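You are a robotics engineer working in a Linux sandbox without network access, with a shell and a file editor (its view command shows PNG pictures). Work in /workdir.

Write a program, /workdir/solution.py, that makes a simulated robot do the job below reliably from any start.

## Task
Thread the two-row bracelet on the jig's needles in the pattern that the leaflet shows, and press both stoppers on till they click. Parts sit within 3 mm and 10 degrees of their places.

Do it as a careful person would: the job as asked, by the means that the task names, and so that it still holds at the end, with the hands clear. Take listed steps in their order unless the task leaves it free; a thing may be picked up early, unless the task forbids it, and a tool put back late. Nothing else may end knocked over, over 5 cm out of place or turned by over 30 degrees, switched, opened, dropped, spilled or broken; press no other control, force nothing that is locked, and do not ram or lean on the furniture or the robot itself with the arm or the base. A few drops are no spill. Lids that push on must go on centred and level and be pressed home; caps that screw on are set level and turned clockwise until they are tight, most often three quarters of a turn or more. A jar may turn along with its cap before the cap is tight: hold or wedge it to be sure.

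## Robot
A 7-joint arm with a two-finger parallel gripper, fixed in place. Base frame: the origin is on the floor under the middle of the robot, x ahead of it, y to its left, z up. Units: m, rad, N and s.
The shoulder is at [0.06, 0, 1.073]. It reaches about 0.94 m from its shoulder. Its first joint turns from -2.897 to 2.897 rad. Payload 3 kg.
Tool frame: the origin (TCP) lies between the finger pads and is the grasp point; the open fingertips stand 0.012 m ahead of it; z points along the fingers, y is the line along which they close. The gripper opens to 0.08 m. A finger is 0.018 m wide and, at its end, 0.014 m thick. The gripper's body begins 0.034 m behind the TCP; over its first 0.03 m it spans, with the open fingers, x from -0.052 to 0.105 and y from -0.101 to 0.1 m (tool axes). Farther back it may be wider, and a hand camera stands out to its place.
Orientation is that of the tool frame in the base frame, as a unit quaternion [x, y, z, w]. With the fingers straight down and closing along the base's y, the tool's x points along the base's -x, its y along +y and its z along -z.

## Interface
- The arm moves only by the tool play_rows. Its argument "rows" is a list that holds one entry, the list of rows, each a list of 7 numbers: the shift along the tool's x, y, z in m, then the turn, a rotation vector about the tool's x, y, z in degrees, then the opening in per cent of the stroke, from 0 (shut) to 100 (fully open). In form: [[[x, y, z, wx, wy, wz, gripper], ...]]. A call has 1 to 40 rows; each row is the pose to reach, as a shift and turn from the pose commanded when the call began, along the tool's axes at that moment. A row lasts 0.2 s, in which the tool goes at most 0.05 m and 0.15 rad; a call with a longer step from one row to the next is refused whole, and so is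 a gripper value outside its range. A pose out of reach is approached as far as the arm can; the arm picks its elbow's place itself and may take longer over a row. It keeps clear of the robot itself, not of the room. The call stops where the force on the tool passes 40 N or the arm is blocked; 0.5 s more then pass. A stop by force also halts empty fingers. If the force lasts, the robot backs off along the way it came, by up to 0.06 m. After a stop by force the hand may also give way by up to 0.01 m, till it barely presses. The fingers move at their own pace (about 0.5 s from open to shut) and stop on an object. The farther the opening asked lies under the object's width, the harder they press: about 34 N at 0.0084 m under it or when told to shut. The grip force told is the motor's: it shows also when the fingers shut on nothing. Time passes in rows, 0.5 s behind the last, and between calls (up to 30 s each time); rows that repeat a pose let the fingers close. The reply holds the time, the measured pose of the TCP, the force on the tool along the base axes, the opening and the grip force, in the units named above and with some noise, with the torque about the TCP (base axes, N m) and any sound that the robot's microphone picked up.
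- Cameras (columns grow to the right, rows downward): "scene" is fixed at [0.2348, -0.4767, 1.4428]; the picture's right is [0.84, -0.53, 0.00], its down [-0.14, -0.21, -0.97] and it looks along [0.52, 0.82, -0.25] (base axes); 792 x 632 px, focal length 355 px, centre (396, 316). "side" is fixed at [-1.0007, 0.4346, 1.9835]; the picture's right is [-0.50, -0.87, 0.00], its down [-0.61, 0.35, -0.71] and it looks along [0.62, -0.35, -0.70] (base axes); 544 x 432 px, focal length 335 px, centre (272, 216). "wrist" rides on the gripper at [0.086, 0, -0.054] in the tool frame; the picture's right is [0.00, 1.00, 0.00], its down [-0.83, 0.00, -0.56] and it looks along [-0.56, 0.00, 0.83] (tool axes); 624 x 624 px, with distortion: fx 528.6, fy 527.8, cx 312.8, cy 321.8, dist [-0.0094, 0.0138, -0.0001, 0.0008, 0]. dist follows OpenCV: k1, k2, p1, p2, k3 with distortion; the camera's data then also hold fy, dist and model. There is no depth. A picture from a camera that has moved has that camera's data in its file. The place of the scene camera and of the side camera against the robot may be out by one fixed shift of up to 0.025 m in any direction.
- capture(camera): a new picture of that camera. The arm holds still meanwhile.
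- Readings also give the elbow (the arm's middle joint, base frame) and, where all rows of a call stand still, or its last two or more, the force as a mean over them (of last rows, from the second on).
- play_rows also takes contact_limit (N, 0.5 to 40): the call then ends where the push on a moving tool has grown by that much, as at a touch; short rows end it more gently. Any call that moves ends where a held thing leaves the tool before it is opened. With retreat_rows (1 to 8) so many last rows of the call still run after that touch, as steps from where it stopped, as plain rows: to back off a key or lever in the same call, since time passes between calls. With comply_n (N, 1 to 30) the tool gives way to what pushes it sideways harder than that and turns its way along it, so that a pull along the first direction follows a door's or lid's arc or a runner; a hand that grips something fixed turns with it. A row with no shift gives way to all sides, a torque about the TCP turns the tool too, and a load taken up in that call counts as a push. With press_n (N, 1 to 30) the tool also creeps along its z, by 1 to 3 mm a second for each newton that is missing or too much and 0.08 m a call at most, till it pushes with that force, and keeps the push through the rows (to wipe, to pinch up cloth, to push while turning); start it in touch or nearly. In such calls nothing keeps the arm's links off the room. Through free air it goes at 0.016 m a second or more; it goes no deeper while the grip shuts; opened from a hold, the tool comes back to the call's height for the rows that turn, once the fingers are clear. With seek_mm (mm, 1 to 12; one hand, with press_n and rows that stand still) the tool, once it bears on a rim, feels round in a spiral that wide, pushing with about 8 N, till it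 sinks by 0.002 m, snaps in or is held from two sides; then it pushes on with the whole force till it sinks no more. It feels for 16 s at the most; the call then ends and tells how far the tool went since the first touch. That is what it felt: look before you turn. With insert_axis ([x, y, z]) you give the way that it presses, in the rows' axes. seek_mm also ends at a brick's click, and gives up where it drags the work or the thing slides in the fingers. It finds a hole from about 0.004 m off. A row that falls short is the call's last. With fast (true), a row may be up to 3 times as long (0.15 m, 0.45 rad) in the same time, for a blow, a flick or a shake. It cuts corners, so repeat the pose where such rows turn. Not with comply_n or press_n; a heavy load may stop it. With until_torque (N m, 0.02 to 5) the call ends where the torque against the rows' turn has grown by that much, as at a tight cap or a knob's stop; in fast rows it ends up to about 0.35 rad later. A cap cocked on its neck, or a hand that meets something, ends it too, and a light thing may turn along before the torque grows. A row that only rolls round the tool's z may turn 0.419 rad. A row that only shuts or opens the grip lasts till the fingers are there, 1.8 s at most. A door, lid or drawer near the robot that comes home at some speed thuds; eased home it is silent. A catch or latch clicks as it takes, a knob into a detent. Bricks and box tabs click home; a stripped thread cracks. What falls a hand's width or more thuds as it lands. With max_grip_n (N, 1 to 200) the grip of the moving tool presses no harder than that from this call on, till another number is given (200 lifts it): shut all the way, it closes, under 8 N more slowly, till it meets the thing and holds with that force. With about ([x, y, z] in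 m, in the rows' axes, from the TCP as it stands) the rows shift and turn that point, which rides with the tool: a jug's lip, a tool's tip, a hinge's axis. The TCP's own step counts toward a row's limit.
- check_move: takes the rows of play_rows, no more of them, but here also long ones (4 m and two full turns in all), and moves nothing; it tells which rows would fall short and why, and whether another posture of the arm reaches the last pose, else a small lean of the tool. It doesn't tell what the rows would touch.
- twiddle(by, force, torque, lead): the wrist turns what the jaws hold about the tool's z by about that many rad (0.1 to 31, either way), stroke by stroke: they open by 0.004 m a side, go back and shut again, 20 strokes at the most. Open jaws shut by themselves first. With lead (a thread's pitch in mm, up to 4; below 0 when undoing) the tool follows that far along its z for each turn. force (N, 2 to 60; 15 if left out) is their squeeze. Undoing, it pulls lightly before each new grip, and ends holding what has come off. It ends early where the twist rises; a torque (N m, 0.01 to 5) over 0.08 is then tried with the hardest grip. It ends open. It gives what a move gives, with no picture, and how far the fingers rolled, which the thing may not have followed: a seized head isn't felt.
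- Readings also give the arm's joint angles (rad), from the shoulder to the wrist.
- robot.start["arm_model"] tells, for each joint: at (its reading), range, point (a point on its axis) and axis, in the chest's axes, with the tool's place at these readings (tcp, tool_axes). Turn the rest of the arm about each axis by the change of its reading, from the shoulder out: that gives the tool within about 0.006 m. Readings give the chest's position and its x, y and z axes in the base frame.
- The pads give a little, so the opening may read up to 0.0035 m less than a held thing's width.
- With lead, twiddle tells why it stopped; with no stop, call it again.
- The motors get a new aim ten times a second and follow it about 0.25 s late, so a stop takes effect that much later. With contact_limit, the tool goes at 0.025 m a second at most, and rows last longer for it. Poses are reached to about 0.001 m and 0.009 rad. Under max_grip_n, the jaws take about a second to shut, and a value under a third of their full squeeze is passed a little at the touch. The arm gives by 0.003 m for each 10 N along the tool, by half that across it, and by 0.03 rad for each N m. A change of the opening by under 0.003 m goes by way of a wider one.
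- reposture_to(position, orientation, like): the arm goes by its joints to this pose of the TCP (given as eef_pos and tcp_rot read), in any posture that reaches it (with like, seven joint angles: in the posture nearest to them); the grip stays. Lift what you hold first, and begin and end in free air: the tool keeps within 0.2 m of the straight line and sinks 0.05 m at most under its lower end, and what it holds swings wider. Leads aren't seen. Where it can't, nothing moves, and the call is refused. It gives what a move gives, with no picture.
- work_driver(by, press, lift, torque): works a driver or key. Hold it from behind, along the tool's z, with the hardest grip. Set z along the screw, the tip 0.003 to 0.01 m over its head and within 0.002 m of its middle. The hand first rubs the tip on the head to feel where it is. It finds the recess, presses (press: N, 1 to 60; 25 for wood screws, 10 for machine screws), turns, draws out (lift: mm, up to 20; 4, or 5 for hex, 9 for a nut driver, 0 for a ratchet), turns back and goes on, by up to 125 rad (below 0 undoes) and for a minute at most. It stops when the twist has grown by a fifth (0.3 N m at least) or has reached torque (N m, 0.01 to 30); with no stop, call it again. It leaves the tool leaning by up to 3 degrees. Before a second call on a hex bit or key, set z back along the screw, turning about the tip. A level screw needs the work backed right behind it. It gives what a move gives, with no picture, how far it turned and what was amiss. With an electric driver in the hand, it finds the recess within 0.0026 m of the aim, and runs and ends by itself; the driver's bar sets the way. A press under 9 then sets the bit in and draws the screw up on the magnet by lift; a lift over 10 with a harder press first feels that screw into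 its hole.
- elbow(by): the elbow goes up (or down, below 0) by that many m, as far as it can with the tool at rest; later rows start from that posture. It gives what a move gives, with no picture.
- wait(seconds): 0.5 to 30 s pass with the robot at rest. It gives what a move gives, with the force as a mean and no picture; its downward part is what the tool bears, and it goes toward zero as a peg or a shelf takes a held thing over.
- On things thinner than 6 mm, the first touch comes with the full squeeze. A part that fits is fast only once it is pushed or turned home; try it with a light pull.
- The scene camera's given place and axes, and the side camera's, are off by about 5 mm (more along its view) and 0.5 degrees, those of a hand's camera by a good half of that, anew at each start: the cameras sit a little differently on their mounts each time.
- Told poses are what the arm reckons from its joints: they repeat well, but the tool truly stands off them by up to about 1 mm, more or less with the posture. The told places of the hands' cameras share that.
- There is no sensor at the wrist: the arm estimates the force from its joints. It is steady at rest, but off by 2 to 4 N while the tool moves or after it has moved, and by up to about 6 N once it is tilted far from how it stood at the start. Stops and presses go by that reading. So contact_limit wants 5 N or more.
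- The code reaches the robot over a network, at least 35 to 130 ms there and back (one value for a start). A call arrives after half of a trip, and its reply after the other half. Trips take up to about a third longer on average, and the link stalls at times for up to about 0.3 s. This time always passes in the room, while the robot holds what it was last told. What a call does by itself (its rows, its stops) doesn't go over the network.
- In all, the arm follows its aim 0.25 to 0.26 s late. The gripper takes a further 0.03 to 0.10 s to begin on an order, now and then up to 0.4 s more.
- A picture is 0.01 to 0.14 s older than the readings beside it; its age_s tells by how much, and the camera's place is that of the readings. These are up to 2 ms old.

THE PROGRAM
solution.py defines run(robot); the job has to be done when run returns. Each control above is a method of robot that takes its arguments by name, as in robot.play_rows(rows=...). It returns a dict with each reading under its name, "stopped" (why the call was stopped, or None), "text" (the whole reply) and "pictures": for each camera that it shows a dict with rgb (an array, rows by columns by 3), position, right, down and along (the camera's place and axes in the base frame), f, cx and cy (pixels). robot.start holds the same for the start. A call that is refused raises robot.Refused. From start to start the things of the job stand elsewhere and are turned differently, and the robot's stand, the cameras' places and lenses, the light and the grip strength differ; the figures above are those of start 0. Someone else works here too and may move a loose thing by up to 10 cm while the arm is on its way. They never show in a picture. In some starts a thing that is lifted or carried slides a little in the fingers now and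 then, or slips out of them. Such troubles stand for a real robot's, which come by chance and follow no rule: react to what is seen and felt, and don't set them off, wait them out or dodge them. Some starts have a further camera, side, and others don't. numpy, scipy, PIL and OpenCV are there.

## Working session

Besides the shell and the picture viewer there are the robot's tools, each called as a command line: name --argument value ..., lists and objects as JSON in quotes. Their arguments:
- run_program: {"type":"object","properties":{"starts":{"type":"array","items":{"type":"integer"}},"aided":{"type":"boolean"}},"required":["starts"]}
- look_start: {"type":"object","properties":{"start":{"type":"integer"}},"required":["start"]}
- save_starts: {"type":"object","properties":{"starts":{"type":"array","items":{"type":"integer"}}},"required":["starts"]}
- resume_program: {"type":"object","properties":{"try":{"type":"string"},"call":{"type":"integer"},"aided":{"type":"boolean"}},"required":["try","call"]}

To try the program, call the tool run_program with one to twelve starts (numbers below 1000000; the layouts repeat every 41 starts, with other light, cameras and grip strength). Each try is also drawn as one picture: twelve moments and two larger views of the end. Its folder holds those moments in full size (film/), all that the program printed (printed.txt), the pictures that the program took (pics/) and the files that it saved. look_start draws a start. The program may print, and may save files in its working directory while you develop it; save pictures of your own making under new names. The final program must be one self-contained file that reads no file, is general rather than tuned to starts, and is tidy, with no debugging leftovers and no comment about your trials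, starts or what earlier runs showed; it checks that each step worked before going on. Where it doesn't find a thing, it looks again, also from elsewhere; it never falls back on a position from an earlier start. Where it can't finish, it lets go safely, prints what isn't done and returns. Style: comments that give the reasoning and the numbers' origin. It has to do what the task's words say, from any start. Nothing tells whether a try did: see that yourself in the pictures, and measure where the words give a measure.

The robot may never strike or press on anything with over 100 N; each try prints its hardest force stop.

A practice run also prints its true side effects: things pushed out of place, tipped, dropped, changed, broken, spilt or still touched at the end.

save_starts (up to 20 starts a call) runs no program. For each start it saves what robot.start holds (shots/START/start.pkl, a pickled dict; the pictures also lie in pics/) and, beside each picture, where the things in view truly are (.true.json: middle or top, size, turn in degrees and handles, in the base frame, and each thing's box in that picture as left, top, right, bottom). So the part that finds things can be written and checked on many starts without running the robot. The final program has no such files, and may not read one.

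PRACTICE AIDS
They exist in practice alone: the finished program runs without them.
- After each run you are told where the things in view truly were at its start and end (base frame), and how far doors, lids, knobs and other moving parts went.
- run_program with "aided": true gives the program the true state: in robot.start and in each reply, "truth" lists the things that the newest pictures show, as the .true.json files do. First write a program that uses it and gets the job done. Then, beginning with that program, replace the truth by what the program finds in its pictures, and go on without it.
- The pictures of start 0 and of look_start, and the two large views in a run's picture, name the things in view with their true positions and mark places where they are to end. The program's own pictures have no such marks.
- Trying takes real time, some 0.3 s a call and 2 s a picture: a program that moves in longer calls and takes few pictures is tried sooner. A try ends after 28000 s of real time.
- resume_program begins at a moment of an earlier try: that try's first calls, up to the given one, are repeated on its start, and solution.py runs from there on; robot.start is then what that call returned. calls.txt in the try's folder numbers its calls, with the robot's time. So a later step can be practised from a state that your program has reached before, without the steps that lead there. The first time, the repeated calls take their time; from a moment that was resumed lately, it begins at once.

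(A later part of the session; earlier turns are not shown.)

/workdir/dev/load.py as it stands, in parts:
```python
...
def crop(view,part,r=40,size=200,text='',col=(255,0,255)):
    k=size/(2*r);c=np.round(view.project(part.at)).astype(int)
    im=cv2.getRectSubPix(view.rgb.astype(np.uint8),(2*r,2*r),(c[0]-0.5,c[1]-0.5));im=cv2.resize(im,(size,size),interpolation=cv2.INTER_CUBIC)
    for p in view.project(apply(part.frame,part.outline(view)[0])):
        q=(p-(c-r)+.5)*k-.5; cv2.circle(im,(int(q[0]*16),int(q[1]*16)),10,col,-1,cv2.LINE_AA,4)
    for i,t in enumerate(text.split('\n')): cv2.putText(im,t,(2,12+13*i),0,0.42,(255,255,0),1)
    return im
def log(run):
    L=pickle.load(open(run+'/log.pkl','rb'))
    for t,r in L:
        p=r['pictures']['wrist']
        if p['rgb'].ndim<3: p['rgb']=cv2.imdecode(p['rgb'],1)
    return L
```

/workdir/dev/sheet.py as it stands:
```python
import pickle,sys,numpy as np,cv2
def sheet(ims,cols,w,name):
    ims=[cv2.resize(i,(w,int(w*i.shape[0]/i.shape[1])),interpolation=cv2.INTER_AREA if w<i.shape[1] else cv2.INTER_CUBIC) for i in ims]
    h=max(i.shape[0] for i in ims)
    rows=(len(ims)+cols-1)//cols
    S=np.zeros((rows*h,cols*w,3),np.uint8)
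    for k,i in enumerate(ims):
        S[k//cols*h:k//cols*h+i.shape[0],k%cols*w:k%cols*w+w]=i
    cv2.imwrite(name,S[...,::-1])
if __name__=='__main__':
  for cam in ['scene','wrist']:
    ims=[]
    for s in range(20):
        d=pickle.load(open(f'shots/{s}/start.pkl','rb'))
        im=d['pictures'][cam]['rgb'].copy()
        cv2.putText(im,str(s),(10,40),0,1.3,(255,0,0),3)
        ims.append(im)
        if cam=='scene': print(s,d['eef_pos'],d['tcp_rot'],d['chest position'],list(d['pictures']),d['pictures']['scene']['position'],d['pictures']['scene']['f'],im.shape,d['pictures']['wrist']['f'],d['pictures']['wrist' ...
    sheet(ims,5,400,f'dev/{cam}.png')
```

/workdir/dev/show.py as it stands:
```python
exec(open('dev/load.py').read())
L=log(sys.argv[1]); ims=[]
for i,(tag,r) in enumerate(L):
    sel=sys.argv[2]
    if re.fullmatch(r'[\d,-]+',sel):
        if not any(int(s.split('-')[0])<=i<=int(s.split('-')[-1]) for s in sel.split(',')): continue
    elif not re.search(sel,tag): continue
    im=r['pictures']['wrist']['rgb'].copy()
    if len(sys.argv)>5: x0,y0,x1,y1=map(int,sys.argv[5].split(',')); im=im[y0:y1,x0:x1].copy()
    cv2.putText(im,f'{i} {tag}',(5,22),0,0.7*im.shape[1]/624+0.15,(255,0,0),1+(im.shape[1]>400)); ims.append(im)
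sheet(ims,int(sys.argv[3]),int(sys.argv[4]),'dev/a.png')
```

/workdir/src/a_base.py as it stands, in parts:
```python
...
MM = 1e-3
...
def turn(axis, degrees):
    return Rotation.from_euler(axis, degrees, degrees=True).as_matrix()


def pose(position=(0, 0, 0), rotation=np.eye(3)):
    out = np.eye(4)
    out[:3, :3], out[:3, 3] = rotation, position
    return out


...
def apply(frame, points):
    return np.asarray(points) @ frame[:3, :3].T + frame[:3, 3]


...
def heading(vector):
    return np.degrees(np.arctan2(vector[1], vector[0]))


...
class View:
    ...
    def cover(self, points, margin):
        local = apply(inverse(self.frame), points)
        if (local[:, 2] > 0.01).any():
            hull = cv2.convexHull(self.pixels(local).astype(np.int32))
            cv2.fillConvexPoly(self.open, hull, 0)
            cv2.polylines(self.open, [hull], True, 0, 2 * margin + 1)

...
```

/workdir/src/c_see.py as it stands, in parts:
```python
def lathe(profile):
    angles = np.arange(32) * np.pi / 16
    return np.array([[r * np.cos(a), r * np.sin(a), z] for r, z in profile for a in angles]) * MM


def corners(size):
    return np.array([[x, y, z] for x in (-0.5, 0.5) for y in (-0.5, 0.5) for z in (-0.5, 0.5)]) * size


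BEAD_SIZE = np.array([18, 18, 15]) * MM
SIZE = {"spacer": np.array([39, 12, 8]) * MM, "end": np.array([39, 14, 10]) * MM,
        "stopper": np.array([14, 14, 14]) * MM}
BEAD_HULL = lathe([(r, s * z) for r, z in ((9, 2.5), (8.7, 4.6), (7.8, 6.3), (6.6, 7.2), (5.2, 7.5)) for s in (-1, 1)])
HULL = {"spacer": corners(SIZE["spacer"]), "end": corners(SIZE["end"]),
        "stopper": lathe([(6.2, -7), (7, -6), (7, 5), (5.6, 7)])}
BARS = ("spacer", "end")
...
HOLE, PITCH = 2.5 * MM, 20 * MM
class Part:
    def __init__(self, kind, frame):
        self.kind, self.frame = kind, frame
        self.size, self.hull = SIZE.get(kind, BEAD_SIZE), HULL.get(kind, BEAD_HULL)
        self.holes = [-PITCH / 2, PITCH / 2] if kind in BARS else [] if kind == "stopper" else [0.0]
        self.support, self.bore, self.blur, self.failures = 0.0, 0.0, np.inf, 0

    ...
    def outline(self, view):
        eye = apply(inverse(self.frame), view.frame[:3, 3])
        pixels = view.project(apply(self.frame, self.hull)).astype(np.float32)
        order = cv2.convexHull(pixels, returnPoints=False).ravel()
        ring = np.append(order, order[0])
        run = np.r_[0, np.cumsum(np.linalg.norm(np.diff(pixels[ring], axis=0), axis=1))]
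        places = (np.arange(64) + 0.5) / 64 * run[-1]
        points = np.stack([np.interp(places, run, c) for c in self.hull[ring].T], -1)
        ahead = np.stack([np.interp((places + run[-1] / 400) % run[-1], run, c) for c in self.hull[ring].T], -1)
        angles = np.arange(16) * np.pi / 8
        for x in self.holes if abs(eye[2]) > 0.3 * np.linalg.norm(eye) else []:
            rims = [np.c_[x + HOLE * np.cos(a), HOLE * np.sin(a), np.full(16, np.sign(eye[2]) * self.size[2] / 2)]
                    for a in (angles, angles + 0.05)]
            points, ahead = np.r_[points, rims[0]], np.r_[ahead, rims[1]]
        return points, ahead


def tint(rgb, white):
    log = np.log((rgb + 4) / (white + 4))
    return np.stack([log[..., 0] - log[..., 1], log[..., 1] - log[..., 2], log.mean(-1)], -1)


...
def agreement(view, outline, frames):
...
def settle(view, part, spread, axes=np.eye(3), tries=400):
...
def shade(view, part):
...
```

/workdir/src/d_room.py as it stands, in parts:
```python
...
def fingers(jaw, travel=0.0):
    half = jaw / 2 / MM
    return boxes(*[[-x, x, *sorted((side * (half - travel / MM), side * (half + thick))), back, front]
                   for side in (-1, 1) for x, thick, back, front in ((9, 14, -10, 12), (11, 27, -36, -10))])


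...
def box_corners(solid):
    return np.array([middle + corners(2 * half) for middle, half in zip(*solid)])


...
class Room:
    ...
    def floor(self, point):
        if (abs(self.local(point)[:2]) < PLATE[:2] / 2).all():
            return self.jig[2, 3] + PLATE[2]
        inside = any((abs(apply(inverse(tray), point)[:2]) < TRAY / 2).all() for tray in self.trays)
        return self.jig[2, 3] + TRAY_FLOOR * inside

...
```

```bash
cd /workdir && grep -v -e '^  play' -e '^  look' -e '^new' runs/010_start4/trace.txt | cut -c1-170 | head -230
```

```text
jig [0.41 0.41 0.74] 45.1363806390459 0.273253330305122 [5, 5, 5, 5, 5, 5, 5, 5, 5]
FETCH end [-122.62  -97.41    5.  ] yaw=54 pitch=0 skew=0 w=14 aside=0.0 lift=0 slack=6.0 gap=19.3 body=31 reach=53 cost=0.3
seen True [-121.96  -97.51    5.  ] 0.73 0.96
plan yaw=54 pitch=0 skew=0 w=14 aside=0.0 lift=0 slack=6.0 gap=19.0 body=39 reach=53 cost=0.3
seen True [-122.07  -97.04    5.  ] 0.85 0.94
plan yaw=54 pitch=0 skew=0 w=14 aside=0.0 lift=0 slack=6.0 gap=18.8 body=39 reach=53 cost=0.3
held shut [0.  0.  8.8] [0.15 0.34 0.  ] [-0.  0.  0.] 0.81 0.95
held shut [0.  0.  8.8] [-2.48  0.33  1.67] [-0.  -0.7  0. ] 0.93 0.95
held above [0.  0.  8.8] [-0.21  0.32  0.  ] [-0. -0.  0.] 0.71 0.92
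held above [0.  0.  8.8] [-1.93  0.28  1.22] [-0.  -0.8  0. ] 0.8 0.93
marks [ 0.05 -0.14 -0.  ]
placed end 0.6 0.65 ('end', np.float64(0.1628030889275404))
FETCH teal [-160.29  164.77    7.5 ] yaw=0 pitch=0 skew=0 w=18 aside=0.0 lift=0 slack=6.0 gap=16.8 body=37 reach=137 cost=0.0
seen True [-160.47  164.87    7.5 ] 0.81 0.88
plan yaw=0 pitch=0 skew=0 w=18 aside=0.0 lift=0 slack=6.0 gap=16.9 body=47 reach=137 cost=0.0
lost cream [-0.14  0.12  0.01]
seen True [-161.19  164.71    7.5 ] 0.75 0.74
plan yaw=0 pitch=0 skew=0 w=18 aside=0.0 lift=0 slack=6.0 gap=17.2 body=47 reach=136 cost=0.0
held shut [0.  0.  6.3] [-0.06  0.62  0.  ] [-0.  0.  0.] 0.75 0.62
held shut [0.  0.  6.3] [-1.89  0.34  0.92] [-0.  -4.7 -0. ] 0.85 0.69
held above [0.  0.  6.3] [0.1  0.52 0.  ] [-0. -0.  0.] 0.8 0.67
held above [0.  0.  6.3] [-3.42  0.68  2.68] [-0.   1.1  0. ] 0.75 0.9
marks [ 0.09  0.18 -0.  ]
placed teal 0.5 0.77 ('teal', np.float64(0.22604426702916428))
FETCH cream [-150.84  317.09    7.5 ] yaw=0 pitch=0 skew=0 w=18 aside=0.0 lift=0 slack=6.0 gap=8.8 body=39 reach=158 cost=0.0
seen True [-151.08  317.55    7.5 ] 0.57 0.86
plan yaw=0 pitch=0 skew=0 w=18 aside=0.0 lift=0 slack=6.0 gap=9.1 body=47 reach=158 cost=0.0
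seen True [-151.18  316.28    7.5 ] 0.6 0.86
plan yaw=0 pitch=0 skew=0 w=18 aside=0.0 lift=0 slack=6.0 gap=9.2 body=47 reach=158 cost=0.0
held shut [0.  0.  6.3] [-0.94  0.24  0.  ] [-0.  0.  0.] 0.75 0.46
held shut [0.  0.  6.3] [-0.29  0.29 -0.55] [-0.  -0.8  0. ] 0.74 0.5
held above [0.  0.  6.3] [-0.93  0.32  0.  ] [0. 0. 0.] 0.69 0.49
held above [0.  0.  6.3] [ 0.6   0.51 -1.55] [-0.  -3.6 -0. ] 0.8 0.73
marks [ 0.16  0.09 -0.  ]
placed cream 0.6 0.67 ('cream', np.float64(0.03854354783539511))
FETCH spacer [ 142.08 -272.5     4.  ] yaw=-36 pitch=0 skew=0 w=12 aside=0.0 lift=0 slack=6.0 gap=32.8 body=32 reach=81 cost=0.2
seen True [ 141.64 -273.22    4.  ] 0.89 0.89
plan yaw=-37 pitch=0 skew=0 w=12 aside=0.0 lift=0 slack=6.0 gap=33.3 body=34 reach=81 cost=0.2
seen True [ 141.33 -273.06    4.  ] 0.91 0.88
plan yaw=-37 pitch=0 skew=0 w=12 aside=0.0 lift=0 slack=6.0 gap=33.3 body=33 reach=82 cost=0.2
held shut [0.  0.  9.8] [-0.94  0.5   0.  ] [-0.  0. -0.] 0.88 0.83
held shut [0.  0.  9.8] [-2.63  0.48  1.16] [-0.  -0.3  0. ] 0.87 0.83
held above [0.  0.  9.8] [-1.12  0.5   0.  ] [ 0.  0. -0.] 0.9 0.87
held above [0.  0.  9.8] [-4.92  0.57  2.82] [-0.  -1.6  0. ] 0.93 0.88
marks [-0.06  0.15 -0.  ]
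placed spacer -0.3 0.78 ('spacer', np.float64(0.17404626826054445))
FETCH cream [-90.91 442.9    7.5 ] yaw=0 pitch=0 skew=0 w=18 aside=0.0 lift=0 slack=6.0 gap=11.2 body=31 reach=138 cost=0.0
seen True [-90.91 443.27   7.5 ] 0.76 0.82
plan yaw=0 pitch=0 skew=0 w=18 aside=0.0 lift=0 slack=6.0 gap=11.3 body=47 reach=138 cost=0.0
seen True [-90.93 442.14   7.5 ] 0.6 0.83
plan yaw=0 pitch=0 skew=0 w=18 aside=0.0 lift=0 slack=6.0 gap=10.7 body=47 reach=139 cost=0.0
held shut [0.  0.  6.3] [-0.51  0.26  0.  ] [ 0. -0.  0.] 0.81 0.51
held shut [0.  0.  6.3] [-0.16  0.29 -0.28] [-0.   0.1  0. ] 0.81 0.49
held above [0.  0.  6.3] [-0.55  0.2   0.  ] [0. 0. 0.] 0.74 0.52
held above [0.  0.  6.3] [ 0.45  0.6  -1.23] [-0.  -4.2  0. ] 0.83 0.73
marks [ 0.08 -0.12 -0.  ]
placed cream -0.4 0.71 ('cream', np.float64(0.05437192239996691))
FETCH orange [-138.87  420.87    7.5 ] yaw=0 pitch=0 skew=0 w=18 aside=0.0 lift=0 slack=6.0 gap=18.3 body=39 reach=155 cost=0.0
seen True [-138.98  420.85    7.5 ] 0.83 0.9
plan yaw=0 pitch=0 skew=0 w=18 aside=0.0 lift=0 slack=6.0 gap=18.3 body=47 reach=155 cost=0.0
seen True [-138.85  421.04    7.5 ] 0.77 0.73
plan yaw=0 pitch=0 skew=0 w=18 aside=0.0 lift=0 slack=6.0 gap=18.5 body=47 reach=155 cost=0.0
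held shut [0.  0.  6.3] [0.7  0.31 0.  ] [0. 0. 0.] 0.79 0.68
held shut [0.  0.  6.3] [-2.47  0.29  1.77] [-0.  -2.7  0. ] 0.75 0.71
held above [0.  0.  6.3] [0.29 0.5  0.  ] [-0.  0.  0.] 0.85 0.63
held above [0.  0.  6.3] [-1.06  0.28  0.61] [-0.  -3.9  0. ] 0.86 0.71
marks [-0.12  0.15 -0.  ]
placed orange 0.1 0.68 ('orange', np.float64(0.2205148437739976))
FETCH spacer [-104.15   57.97    4.  ] yaw=-94 pitch=0 skew=0 w=12 aside=0.0 lift=0 slack=6.0 gap=25.5 body=27 reach=98 cost=0.5
seen True [-104.34   58.35    4.  ] 0.89 0.87
plan yaw=-94 pitch=0 skew=0 w=12 aside=0.0 lift=0 slack=6.0 gap=25.5 body=44 reach=98 cost=0.5
seen True [-104.77   58.64    4.  ] 0.9 0.87
plan yaw=-94 pitch=0 skew=0 w=12 aside=0.0 lift=0 slack=6.0 gap=25.7 body=44 reach=98 cost=0.5
held shut [0.  0.  9.8] [-0.31  0.32  0.  ] [-0.  0.  0.] 0.85 0.83
held shut [0.  0.  9.8] [-3.02  0.44  2.08] [ 0.  -0.8 -0. ] 0.87 0.83
held above [0.  0.  9.8] [-0.43  0.37 -0.  ] [ 0.  0. -0.] 0.86 0.88
held above [0.  0.  9.8] [-4.88  0.45  3.29] [ 0.  -2.5 -0. ] 0.88 0.88
marks [-0.02 -0.01 -0.  ]
placed spacer 0.2 0.78 ('spacer', np.float64(0.12761821744318202))
FETCH orange [-10.27 268.74  11.5 ] yaw=-5 pitch=0 skew=0 w=18 aside=0.0 lift=0 slack=6.0 gap=4.9 body=31 reach=151 cost=0.0
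seen True [-10.6 268.1  11.5] 0.93 0.88
plan yaw=-5 pitch=0 skew=0 w=18 aside=0.0 lift=0 slack=6.0 gap=4.7 body=51 reach=151 cost=0.0
lost pink [-0.02  0.21  0.01]
seen True [-10.25 268.1   11.5 ] 0.87 0.85
plan yaw=-10 pitch=0 skew=0 w=18 aside=0.0 lift=0 slack=6.0 gap=4.6 body=51 reach=156 cost=0.1
held shut [0.  0.  6.3] [-0.41  0.34  0.  ] [ 0. -0. -0.] 0.7 0.77
held shut [0.  0.  6.3] [ 1.11  0.49 -1.59] [ 0.  -3.8 -0. ] 0.83 0.72
held above [0.  0.  6.3] [-0.86  0.45  0.  ] [-0.  0.  0.] 0.83 0.56
held above [0.  0.  6.3] [-1.01  0.37 -0.32] [-0.  -4.5 -0. ] 0.88 0.71
marks [ 0.18  0.14 -0.  ]
placed orange 0.3 0.72 ('orange', np.float64(0.26312779307297557))
FETCH teal [ 17.44 429.4    7.5 ] yaw=-10 pitch=0 skew=0 w=18 aside=0.0 lift=0 slack=6.0 gap=22.0 body=27 reach=71 cost=0.1
seen True [ 17.34 429.38   7.5 ] 0.72 0.95
plan yaw=-10 pitch=0 skew=0 w=18 aside=0.0 lift=0 slack=6.0 gap=21.9 body=27 reach=71 cost=0.1
lost teal [0.02 0.43 0.01]
seen False [ 17.34 429.38   7.5 ] 0.72 0.95
FETCH teal [-117.    -10.87    7.5 ] yaw=-40 pitch=0 skew=0 w=18 aside=0.0 lift=0 slack=6.0 gap=19.7 body=28 reach=128 cost=0.2
seen True [-117.09  -11.44    7.5 ] 0.83 0.89
plan yaw=-40 pitch=0 skew=0 w=18 aside=0.0 lift=0 slack=6.0 gap=19.2 body=29 reach=128 cost=0.2
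seen True [-117.68  -10.98    7.5 ] 0.74 0.62
plan yaw=-40 pitch=0 skew=0 w=18 aside=0.0 lift=0 slack=6.0 gap=19.7 body=29 reach=127 cost=0.2
held shut [0.  0.  6.3] [0.23 0.61 0.  ] [ 0.  0. -0.] 0.81 0.63
held shut [0.  0.  6.3] [-2.09  0.33  1.35] [ 0.  -4.2 -0. ] 0.86 0.55
held above [0.  0.  6.3] [0.38 0.52 0.  ] [ 0.  0. -0.] 0.73 0.64
held above [0.  0.  6.3] [-2.22  0.31  1.66] [ 0.  -2.4 -0. ] 0.79 0.78
marks [ 0.09  0.24 -0.  ]
placed teal 0.0 0.81 ('teal', np.float64(0.15261769580368878))
FETCH teal [122.97 392.01   7.5 ] yaw=-45 pitch=-8 skew=0 w=18 aside=0.0 lift=0 slack=6.0 gap=22.7 body=25 reach=36 cost=0.9
seen True [123.22 391.96   7.5 ] 0.81 0.84
plan yaw=-45 pitch=-8 skew=0 w=18 aside=0.0 lift=0 slack=6.0 gap=22.8 body=25 reach=35 cost=0.9
seen True [122.67 391.58   7.5 ] 0.68 0.78
plan yaw=-45 pitch=-8 skew=0 w=18 aside=0.0 lift=0 slack=6.0 gap=22.6 body=26 reach=36 cost=0.9
held shut [-0.    0.    7.51] [-1.16  0.27  0.  ] [0. 0. 0.] 0.66 0.89
held shut [-0.    0.    7.51] [-1.6   0.25  0.56] [0.  4.8 0. ] 0.61 0.89
held above [-0.    0.    7.51] [-1.73  0.23  0.  ] [-0.  0. -0.] 0.88 0.61
held above [-0.    0.    7.51] [-1.76  0.25 -0.02] [-0.  -1.4  0. ] 0.88 0.66
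marks [-0.22  0.27 -0.  ]
placed teal -0.2 0.88 ('teal', np.float64(0.2175446666942216))
FETCH orange [150.43 325.51   7.5 ] yaw=-30 pitch=0 skew=0 w=18 aside=0.0 lift=0 slack=6.0 gap=957.7 body=30 reach=21 cost=0.3
seen True [150.17 325.29   7.5 ] 0.85 0.92
plan yaw=-30 pitch=0 skew=0 w=18 aside=0.0 lift=0 slack=6.0 gap=957.7 body=30 reach=21 cost=0.3
seen True [150.43 325.1    7.5 ] 0.78 0.86
plan yaw=-30 pitch=0 skew=0 w=18 aside=0.0 lift=0 slack=6.0 gap=957.7 body=29 reach=21 cost=0.3
held shut [0.  0.  6.3] [-0.33  0.32  0.  ] [ 0.  0. -0.] 0.72 0.84
held shut [0.  0.  6.3] [-5.12  0.5   2.97] [-0.  -1.3 -0. ] 0.65 0.92
held above [0.  0.  6.3] [-1.01  0.38  0.  ] [-0. -0. -0.] 0.83 0.61
held above [0.  0.  6.3] [-0.6   0.36 -0.62] [-0.  -4.7 -0. ] 0.85 0.74
marks [ 0.09 -0.22 -0.  ]
placed orange -0.4 0.86 ('orange', np.float64(0.22513043364651314))
FETCH spacer [ 109.97 -204.9     4.  ] yaw=-96 pitch=0 skew=0 w=12 aside=0.0 lift=0 slack=6.0 gap=25.9 body=36 reach=123 cost=0.5
seen True [ 109.83 -205.3     4.  ] 0.89 0.89
plan yaw=-96 pitch=0 skew=0 w=12 aside=0.0 lift=0 slack=6.0 gap=25.6 body=42 reach=123 cost=0.5
seen True [ 109.64 -205.03    4.  ] 0.91 0.89
plan yaw=-96 pitch=0 skew=0 w=12 aside=0.0 lift=0 slack=6.0 gap=25.6 body=43 reach=124 cost=0.5
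held shut [0.  0.  9.8] [-1.25  0.33  0.  ] [-0. -0.  0.] 0.87 0.81
held shut [0.  0.  9.8] [-2.28  0.31  0.75] [-0.  -0.1  0. ] 0.87 0.81
held above [0.  0.  9.8] [-1.36  0.33  0.  ] [0. 0. 0.] 0.91 0.87
held above [0.  0.  9.8] [-2.73  0.29  0.98] [ 0.  -0.6 -0. ] 0.91 0.88
marks [-0.26 -0.05 -0.  ]
placed spacer -0.7 0.79 ('spacer', np.float64(0.08181315923313959))
FETCH orange [109.92 179.88   7.5 ] yaw=-60 pitch=0 skew=0 w=18 aside=0.0 lift=0 slack=6.0 gap=13.7 body=25 reach=115 cost=0.3
seen True [108.91 179.48   7.5 ] 0.85 0.91
plan yaw=-60 pitch=0 skew=0 w=18 aside=0.0 lift=0 slack=6.0 gap=12.7 body=26 reach=116 cost=0.3
seen True [108.55 179.49   7.5 ] 0.73 0.77
plan yaw=-60 pitch=0 skew=0 w=18 aside=0.0 lift=0 slack=6.0 gap=12.3 body=26 reach=116 cost=0.3
held shut [0.  0.  6.3] [-0.44  0.26  0.  ] [-0. -0.  0.] 0.75 0.72
held shut [0.  0.  6.3] [-2.08  0.31  0.51] [-0.  -4.7 -0. ] 0.84 0.67
held above [0.  0.  6.3] [-0.71  0.39  0.  ] [-0.  0.  0.] 0.84 0.56
held above [0.  0.  6.3] [-5.74  0.41  4.04] [ 0.   3.5 -0. ] 0.67 0.91
marks [ 0.49  0.02 -0.  ]
placed orange -0.9 0.73 ('orange', np.float64(0.2971575898097106))
FETCH cream [-139.53  117.72    7.5 ] yaw=-10 pitch=0 skew=0 w=18 aside=0.0 lift=0 slack=6.0 gap=4.9 body=38 reach=135 cost=0.1
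seen True [-139.82  117.71    7.5 ] 0.66 0.9
plan yaw=-10 pitch=0 skew=0 w=18 aside=0.0 lift=0 slack=6.0 gap=4.9 body=47 reach=135 cost=0.1
seen True [-139.91  117.01    7.5 ] 0.59 0.79
plan yaw=-10 pitch=0 skew=0 w=18 aside=0.0 lift=0 slack=6.0 gap=5.6 body=47 reach=135 cost=0.1
held shut [0.  0.  6.3] [-0.09  0.31  0.  ] [ 0. -0. -0.] 0.67 0.48
held shut [0.  0.  6.3] [-0.31  0.32  0.15] [ 0.  -0.3 -0. ] 0.66 0.51
held above [0.  0.  6.3] [-0.02  0.37  0.  ] [-0. -0.  0.] 0.68 0.54
held above [0.  0.  6.3] [ 1.12  0.52 -1.29] [ 0.  -4.4  0. ] 0.78 0.76
marks [ 0.09 -0.39 -0.  ]
placed cream -0.9 0.69 ('cream', np.float64(0.029775463658930593))
FETCH spacer [ -21.07 -180.92    8.  ] yaw=19 pitch=0 skew=0 w=39 aside=-1.5 lift=0 slack=6.0 gap=5.3 body=38 reach=80 cost=1.7
seen True [ -21.15 -181.39    8.  ] 0.92 0.96
plan yaw=20 pitch=0 skew=0 w=39 aside=-1.5 lift=0 slack=6.0 gap=5.5 body=48 reach=80 cost=1.7
lost spacer [-0.02 -0.18  0.01]
seen False [ -21.15 -181.39    8.  ] 0.92 0.96
FETCH spacer [ -21.   -181.63    8.  ] yaw=19 pitch=0 skew=0 w=39 aside=0.0 lift=0 slack=6.0 gap=4.6 body=38 reach=80 cost=1.6
seen True [ -20.95 -181.35    8.  ] 0.91 0.96
plan yaw=20 pitch=0 skew=0 w=39 aside=-1.5 lift=0 slack=6.0 gap=5.5 body=48 reach=80 cost=1.7
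lost spacer [-0.02 -0.18  0.01]
seen False [ -20.95 -181.35    8.  ] 0.91 0.96
FETCH spacer [ -21.05 -180.83    8.  ] yaw=19 pitch=0 skew=0 w=39 aside=-1.5 lift=0 slack=6.0 gap=5.2 body=38 reach=80 cost=1.7
seen True [ -20.9  -181.46    8.  ] 0.92 0.95
plan yaw=20 pitch=0 skew=0 w=39 aside=-1.5 lift=0 slack=6.0 gap=5.6 body=48 reach=80 cost=1.7
seen True [ -20.87 -181.41    8.  ] 0.92 0.94
plan yaw=20 pitch=0 skew=0 w=39 aside=-1.5 lift=0 slack=6.0 gap=5.4 body=48 reach=80 cost=1.7
held shut [-1.5 -0.   9.8] [0.1  0.29 0.  ] [-0. -0. -0.] 0.92 0.97
held shut [-1.5 -0.   9.8] [-1.89  0.3   1.36] [-0.  -0.8  0. ] 0.97 0.96
held above [-1.5 -0.   9.8] [ 0.14  0.36 -0.  ] [ 0. -0.  0.] 0.87 0.86
held above [-1.5 -0.   9.8] [-2.32  0.39  1.81] [-0.   1.4  0. ] 0.94 0.75
marks [ 0.21  0.01 -0.  ]
placed spacer -1.1 0.76 ('spacer', np.float64(0.08447136548233004))
FETCH cream [ 3.54 93.74  7.5 ] yaw=40 pitch=8 skew=0 w=18 aside=0.0 lift=0 slack=6.0 gap=7.4 body=19 reach=97 cost=1.3
seen True [ 3.63 93.72  7.5 ] 0.71 0.86
plan yaw=40 pitch=8 skew=0 w=18 aside=0.0 lift=0 slack=6.0 gap=7.4 body=19 reach=97 cost=1.3
seen True [ 3.84 93.59  7.5 ] 0.52 0.88
plan yaw=35 pitch=8 skew=0 w=18 aside=0.0 lift=0 slack=6.0 gap=9.0 body=19 reach=102 cost=1.3
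held shut [0.   0.   7.51] [-0.45  0.4   0.  ] [ 0.  0. -0.] 0.64 0.73
held shut [0.   0.   7.51] [ 0.63  0.22 -0.91] [ 0.  -1.3 -0. ] 0.76 0.64
held above [0.   0.   7.51] [-0.46  0.3   0.  ] [-0.  0.  0.] 0.66 0.8
held above [0.   0.   7.51] [ 0.23  0.28 -0.56] [-0. -1.  0.] 0.73 0.74
marks [-0.05 -0.37 -0.  ]
placed cream -1.2 0.48 ('cream', np.float64(0.023085863583625493))
FETCH teal [ 17.27 430.1    7.5 ] yaw=-10 pitch=0 skew=0 w=18 aside=0.0 lift=0 slack=6.0 gap=22.7 body=26 reach=71 cost=0.1
seen True [ 17.46 429.24   7.5 ] 0.7 0.95
plan yaw=-10 pitch=0 skew=0 w=18 aside=0.0 lift=0 slack=6.0 gap=21.8 body=27 reach=71 cost=0.1
lost teal [0.02 0.43 0.01]
seen False [ 17.46 429.24   7.5 ] 0.7 0.95
FETCH teal [ 17.3 429.9   7.5] yaw=-10 pitch=0 skew=0 w=18 aside=0.0 lift=0 slack=6.0 gap=22.0 body=27 reach=71 cost=0.1
seen True [ 17.39 429.07   7.5 ] 0.72 0.94
plan yaw=-10 pitch=0 skew=0 w=18 aside=0.0 lift=0 slack=6.0 gap=21.2 body=27 reach=71 cost=0.1
lost teal [0.02 0.43 0.01]
seen False [ 17.39 429.07   7.5 ] 0.72 0.94
FETCH teal [ 17.92 429.9    7.5 ] yaw=-10 pitch=0 skew=0 w=18 aside=0.0 lift=0 slack=6.0 gap=22.0 body=26 reach=70 cost=0.1
seen True [ 17.56 429.02   7.5 ] 0.67 0.94
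plan yaw=-10 pitch=0 skew=0 w=18 aside=0.0 lift=0 slack=6.0 gap=21.1 body=27 reach=71 cost=0.1
lost teal [0.02 0.43 0.01]
seen False [ 17.56 429.02   7.5 ] 0.67 0.94
FETCH teal [ 17.51 429.4    7.5 ] yaw=-10 pitch=0 skew=0 w=18 aside=0.0 lift=0 slack=6.0 gap=22.0 body=27 reach=71 cost=0.1
seen True [ 17.33 429.42   7.5 ] 0.71 0.95
plan yaw=-10 pitch=0 skew=0 w=18 aside=0.0 lift=0 slack=6.0 gap=22.0 body=27 reach=71 cost=0.1
lost teal [0.02 0.43 0.01]
seen False [ 17.33 429.42   7.5 ] 0.71 0.95
FETCH teal [ 17.34 429.77   7.5 ] yaw=-10 pitch=0 skew=0 w=18 aside=0.0 lift=0 slack=6.0 gap=22.4 body=27 reach=71 cost=0.1
seen True [ 17.55 428.97   7.5 ] 0.71 0.95
plan yaw=-10 pitch=0 skew=0 w=18 aside=0.0 lift=0 slack=6.0 gap=21.6 body=27 reach=71 cost=0.1
lost teal [0.02 0.43 0.01]
seen False [ 17.55 428.97   7.5 ] 0.71 0.95
```

```bash
cd /workdir && python dev/show.py runs/010_start4 front 6 300
```

```text
(no output)
```

View /workdir/dev/a.png

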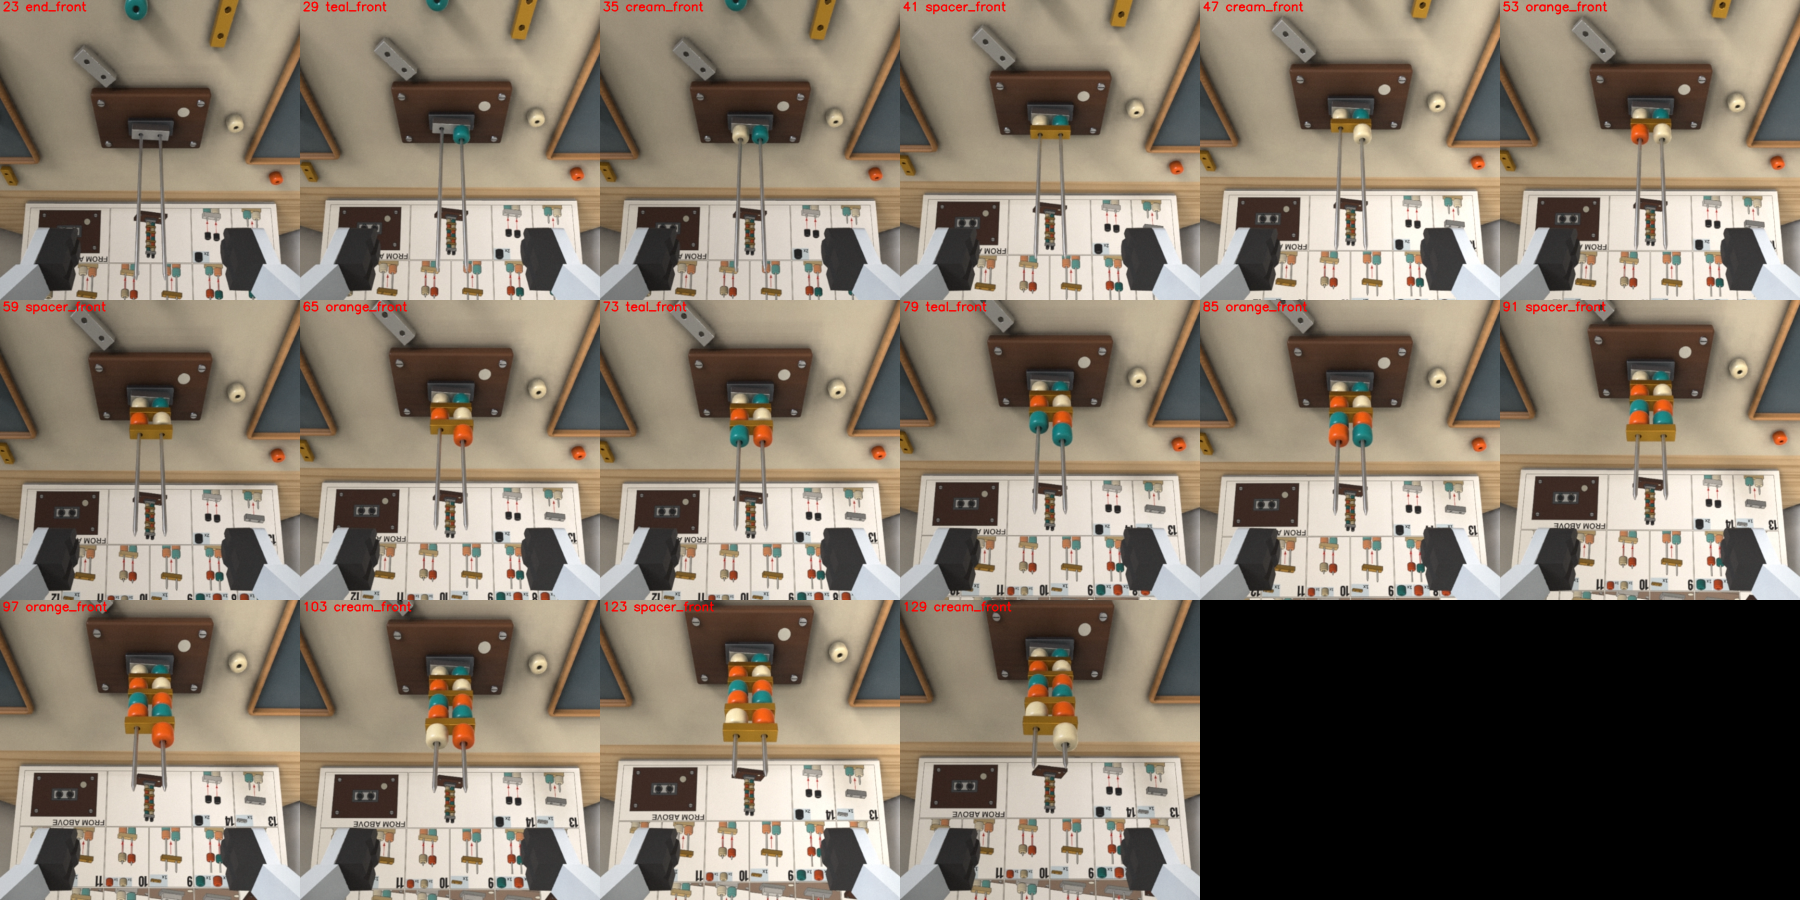

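```bash
cd /workdir && cat > dev/t.py <<'E'
exec(open('dev/load.py').read())
L=log('runs/010_start4'); ims=[]
white=L[0][1]['white']
def getview(r):
    v=View(r['pictures']['wrist'],r['fix']); v.tool=r['aim']; return v
for i,(t,r) in enumerate(L):
    if 'held' in r and len(ims)<12 and (i<42):
        v=getview(r); p=Part(t.split('_')[0],v.tool@r['held'])
        settle(v,p,[.001,.0005,0,0,0,0],v.tool[:3,:3])
        ims.append(crop(v,p,85,450,f'{i} {t}\n{tint(shade(v,p),white)}'))
sheet(ims,4,450,'dev/a.png')
print([(i,t) for i,(t,r) in enumerate(L) if 'look20' in t])
E
python dev/t.py
```

```text
[(19, 'end_look20'), (25, 'teal_look20'), (31, 'cream_look20'), (37, 'spacer_look20'), (43, 'cream_look20'), (49, 'orange_look20'), (55, 'spacer_look20'), (61, 'orange_look20'), (67, 'teal_look20'), (69, 'teal_look20'), (75, 'teal_look20'), (81, 'orange_look20'), (87, 'spacer_look20'), (93, 'orange_look20'), (99, 'cream_look20'), (105, 'spacer_look20'), (112, 'spacer_look20'), (119, 'spacer_look20'), (125, 'cream_look20'), (131, 'teal_look20'), (138, 'teal_look20'), (145, 'teal_look20'), (152, 'teal_look20'), (159, 'teal_look20')]
```

View /workdir/dev/a.png

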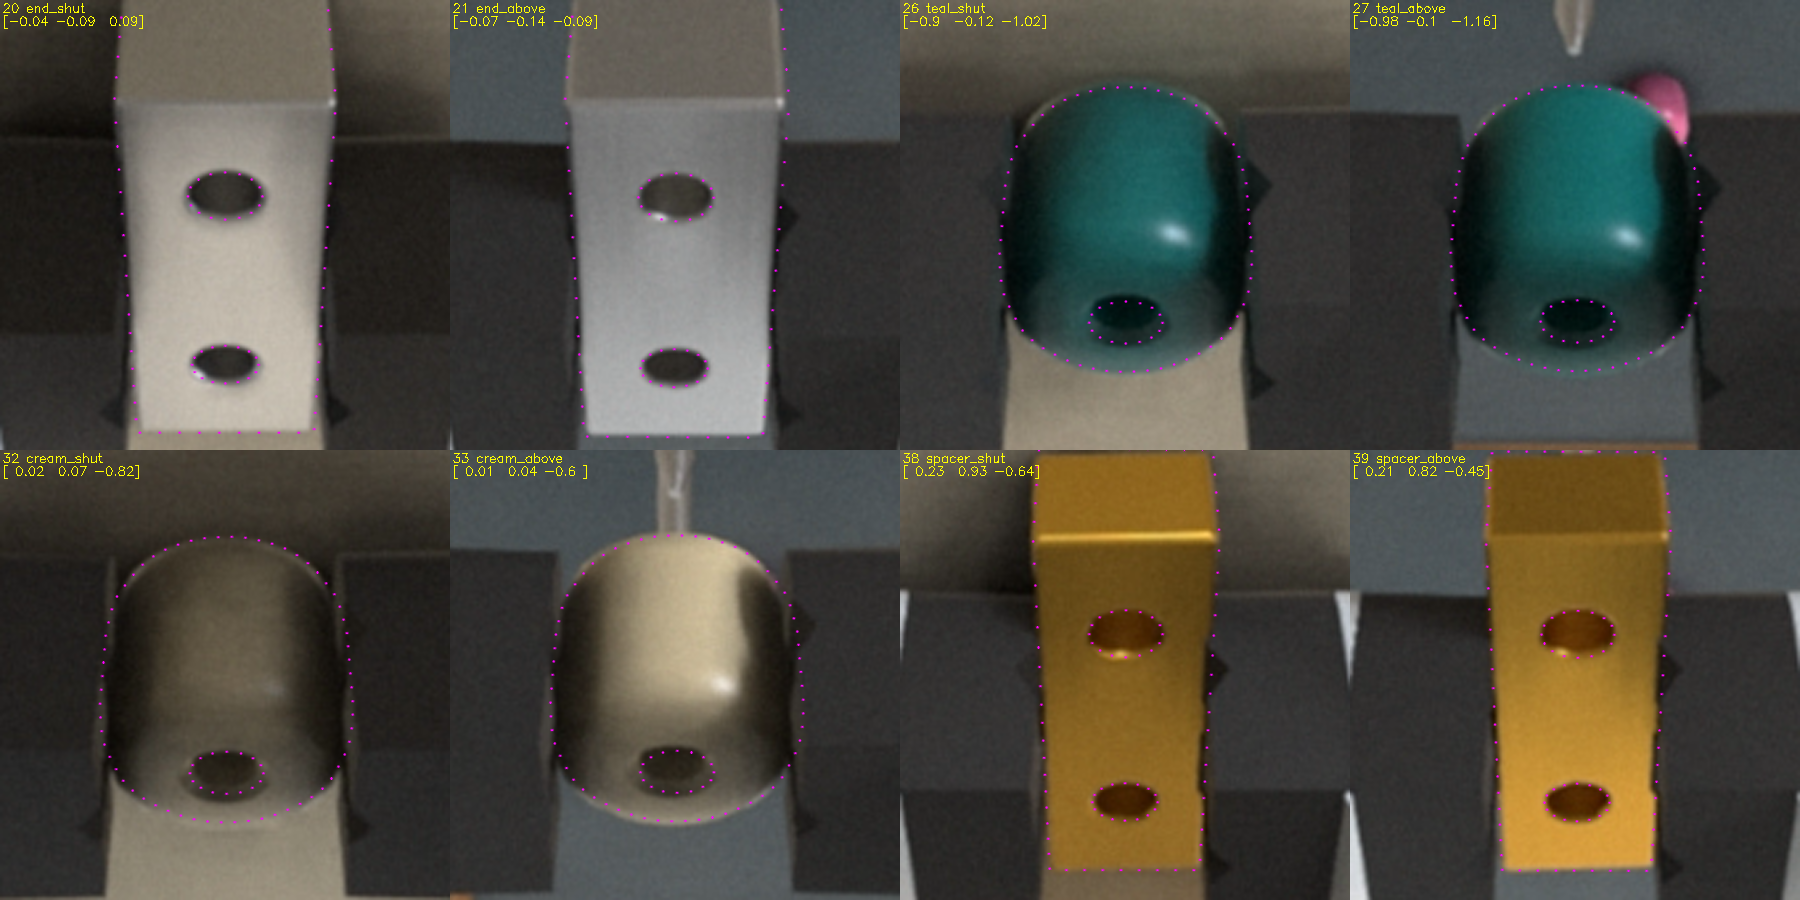

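```bash
cd /workdir && cat >> dev/load.py <<'E'
def getview(r,margin=3):
    v=View(r['pictures']['wrist'],r['fix']); v.tool=r['aim']
    for b in box_corners(fingers(r['opening'])): v.cover(apply(v.tool,b),margin)
    return v
def getroom(L):
    room=Room(L[0][1]['jig'],L[0][1]['white']); room.trays=L[0][1]['trays']; return room
E
cat > dev/t.py <<'E'
exec(open('dev/load.py').read())
L=log('runs/010_start4'); ims=[]; room=getroom(L)
for i in (25,31,49,67,105,112,119,125):
    t,r=L[i]; v=getview(r); k=t.split('_')[0]
    at=r['aim'][:3,3].copy(); at[2]=room.floor(at)+SIZE.get(k,BEAD_SIZE)[2]/2
    p=Part(k,pose(at,turn('z',heading(r['aim'][:3,1]))))
    settle(v,p,[.002,.002,0,0,0,0.05])
    v.rgb[v.open==0]*=0.7; v.rgb[v.open==0,2]+=40
    ims.append(crop(v,p,85 if k!='spacer' else 130,450,f'{i} {t}\n{tint(shade(v,p),room.white)}\n{p.support:.2f} {p.bore:.2f}'))
sheet(ims,4,450,'dev/a.png')
E
python dev/t.py
```

```text
(no output)
```

View /workdir/dev/a.png

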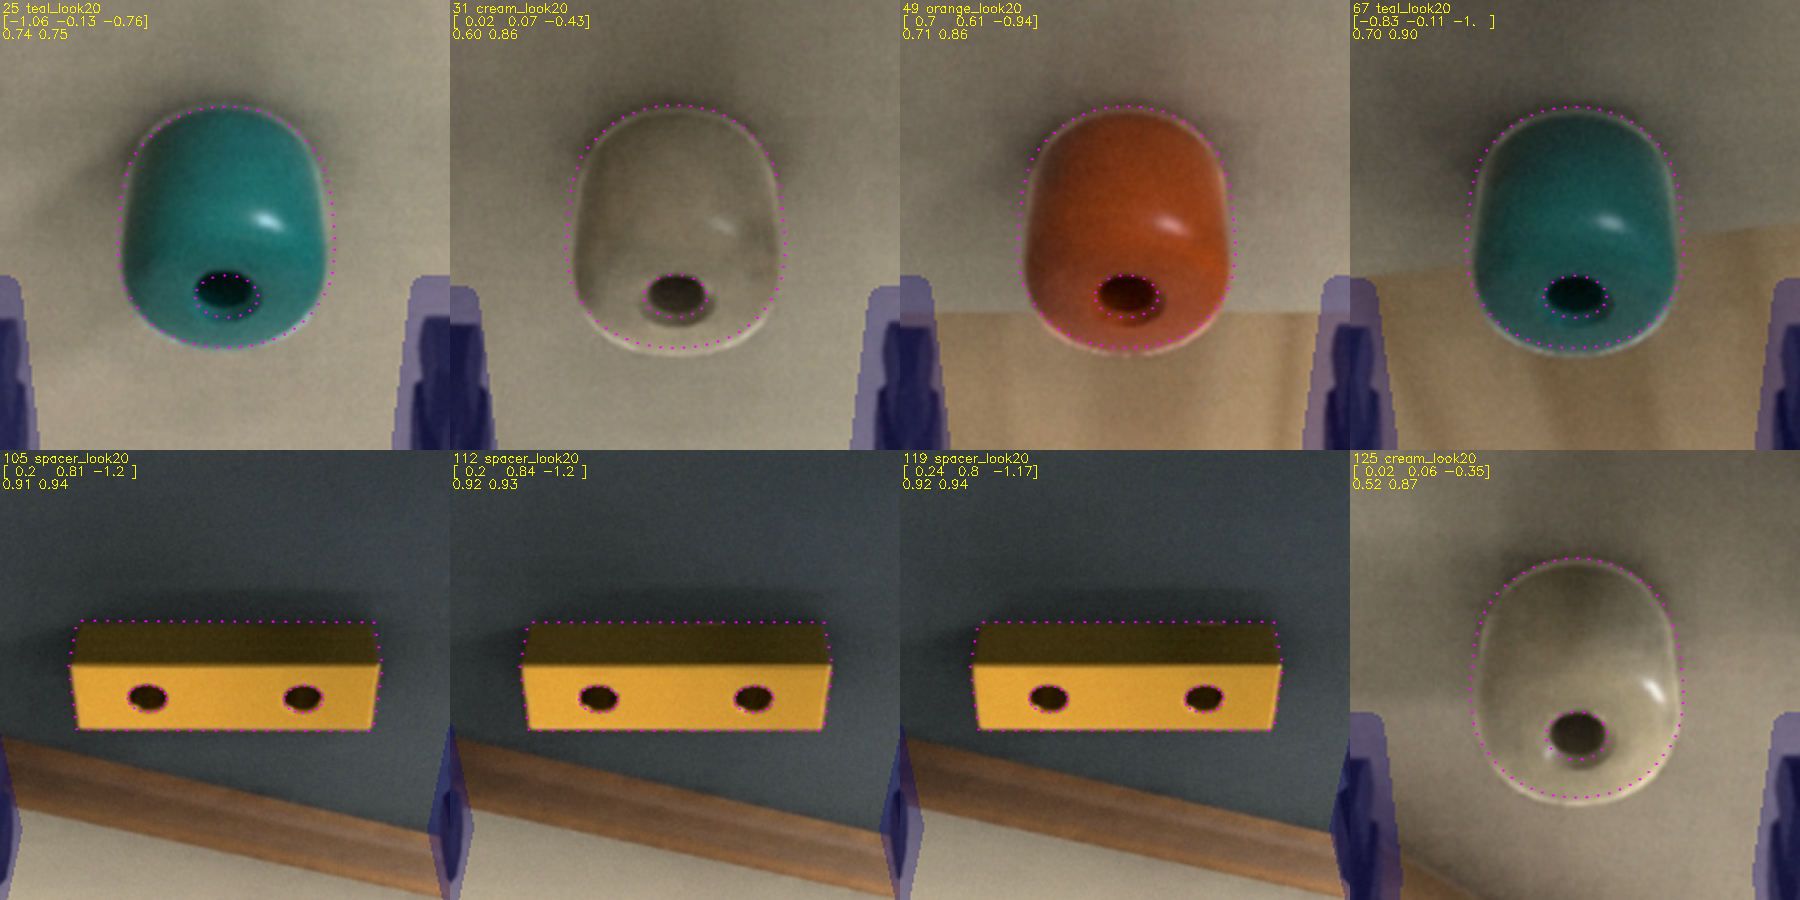

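```bash
cd /workdir && python - <<'E'
c=open('src/c_see.py').read()
c=c.replace('''            rims = [np.c_[x + HOLE * np.cos(a), HOLE * np.sin(a), np.full(16, np.sign(eye[2]) * self.size[2] / 2)]''','''            rims = [np.c_[x + self.rim[0] * np.cos(a), self.rim[0] * np.sin(a), np.full(16, np.sign(eye[2]) * self.rim[1])]''')
c=c.replace('''        self.support, self.bore,''','''        self.rim = (HOLE, self.size[2] / 2) if kind in BARS else BEAD_RIM
        self.support, self.bore,''')
c=c.replace('''HULL = {''','''BEAD_RIM = (2.5 * MM, 7.5 * MM)
HULL = {''',1) if 'BEAD_RIM =' not in c else c
open('src/c_see.py','w').write(c)
E
grep -n "BEAD_RIM\|HULL" src/c_see.py
cat > dev/t.py <<'E'
exec(open('dev/load.py').read())
from scipy.optimize import minimize
L=log('runs/010_start4'); room=getroom(L)
def items(kinds):
    out=[]
    for i,(t,r) in enumerate(L[:131]):
        k=t.split('_')[0]
        if k not in kinds or not re.search('look|shut|above',t): continue
        v=getview(r,1)
        if 'held' in r: p=Part(k,v.tool@r['held'])
        else:
            at=r['aim'][:3,3].copy(); at[2]=room.floor(at)+SIZE.get(k,BEAD_SIZE)[2]/2
            p=Part(k,pose(at,turn('z',heading(r['aim'][:3,1])+(90 if r['opening']<0.045 else 0))))
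        settle(v,p,[.002,.002,0,0,0,0.05*(k in BARS)]); 
        if p.support>0.45: out.append((v,p,t))
    return out
def score(I):
    s=0
    for v,p,t in I:
        a,b=agreement(v,p.outline(v),p.frame[None]); s+=(a*b).mean()
    return s/len(I)
I=items(('teal','orange','cream')); print(len(I))
def setshape(x):
    R,a,b,H,hr,hz=x
    th=np.linspace(0,np.pi/2,6)
    h=lathe([(R-a+a*np.cos(t),s*(H-b+b*np.sin(t))) for t in th for s in(-1,1)])
    for v,p,t in I: p.hull=h; p.rim=(hr*MM,hz*MM)
x=np.array([8.8,3.5,4.0,7.5,2.6,7.1])
for it in range(4):
    setshape(x)
    for v,p,t in I: settle(v,p,[.0004,.0004,0,0,0,0],tries=100)
    f=lambda x:(setshape(x),-score(I))[1]
    res=minimize(f,x,method='Nelder-Mead',options=dict(maxfev=150,initial_simplex=x+np.r_[np.zeros((1,6)),np.diag([.2,.8,.8,.2,.2,.3])])); x=res.x; print(x,res.fun)
for k in('spacer','end'):
    I=items((k,))
    def setshape(x):
        for v,p,t in I: p.hull=corners(x[:3]*MM); p.rim=(x[3]*MM,x[4]*MM)
    x=np.r_[SIZE[k]/MM,2.5,SIZE[k][2]/2/MM]
    for it in range(3):
        setshape(x)
        for v,p,t in I: settle(v,p,[.0004,.0004,0,0,0,0.01],tries=100)
        f=lambda x:(setshape(x),-score(I))[1]
        res=minimize(f,x,method='Nelder-Mead',options=dict(maxfev=150,initial_simplex=x+np.r_[np.zeros((1,5)),-np.diag([.3,.3,.3,.2,.3])])); x=res.x; print(k,len(I),x,res.fun)
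E
time python dev/t.py
```

```text
15:BEAD_HULL = lathe([(r, s * z) for r, z in ((9, 2.5), (8.7, 4.6), (7.8, 6.3), (6.6, 7.2), (5.2, 7.5)) for s in (-1, 1)])
16:BEAD_RIM = (2.5 * MM, 7.5 * MM)
17:HULL = {"spacer": corners(SIZE["spacer"]), "end": corners(SIZE["end"]),
30:        self.size, self.hull = SIZE.get(kind, BEAD_SIZE), HULL.get(kind, BEAD_HULL)
32:        self.rim = (HOLE, self.size[2] / 2) if kind in BARS else BEAD_RIM
47
[8.3  4.31 2.71 7.75 2.17 6.88] -1.7944796493814414
[8.27 4.37 2.91 7.88 2.14 6.87] -1.8472993211802708
[8.2  4.21 2.92 7.91 2.13 6.84] -1.856444136517454
[8.15 4.16 3.   7.96 2.13 6.82] -1.8647408963493985
spacer 20 [38.69 11.89  7.6   2.33  3.85] -2.513482648148937
spacer 20 [38.69 11.85  7.6   2.32  3.78] -2.543647963143769
spacer 20 [38.71 11.84  7.59  2.32  3.76] -2.5496095002628456
end 4 [38.81 13.86  9.32  2.34  4.85] -2.2289032123538597
end 4 [38.8  13.85  9.3   2.34  4.78] -2.2565311713558946
end 4 [38.8  13.85  9.3   2.34  4.78] -2.259765306752244
real	0m15.563s
user	0m15.029s
sys	0m0.735s
```

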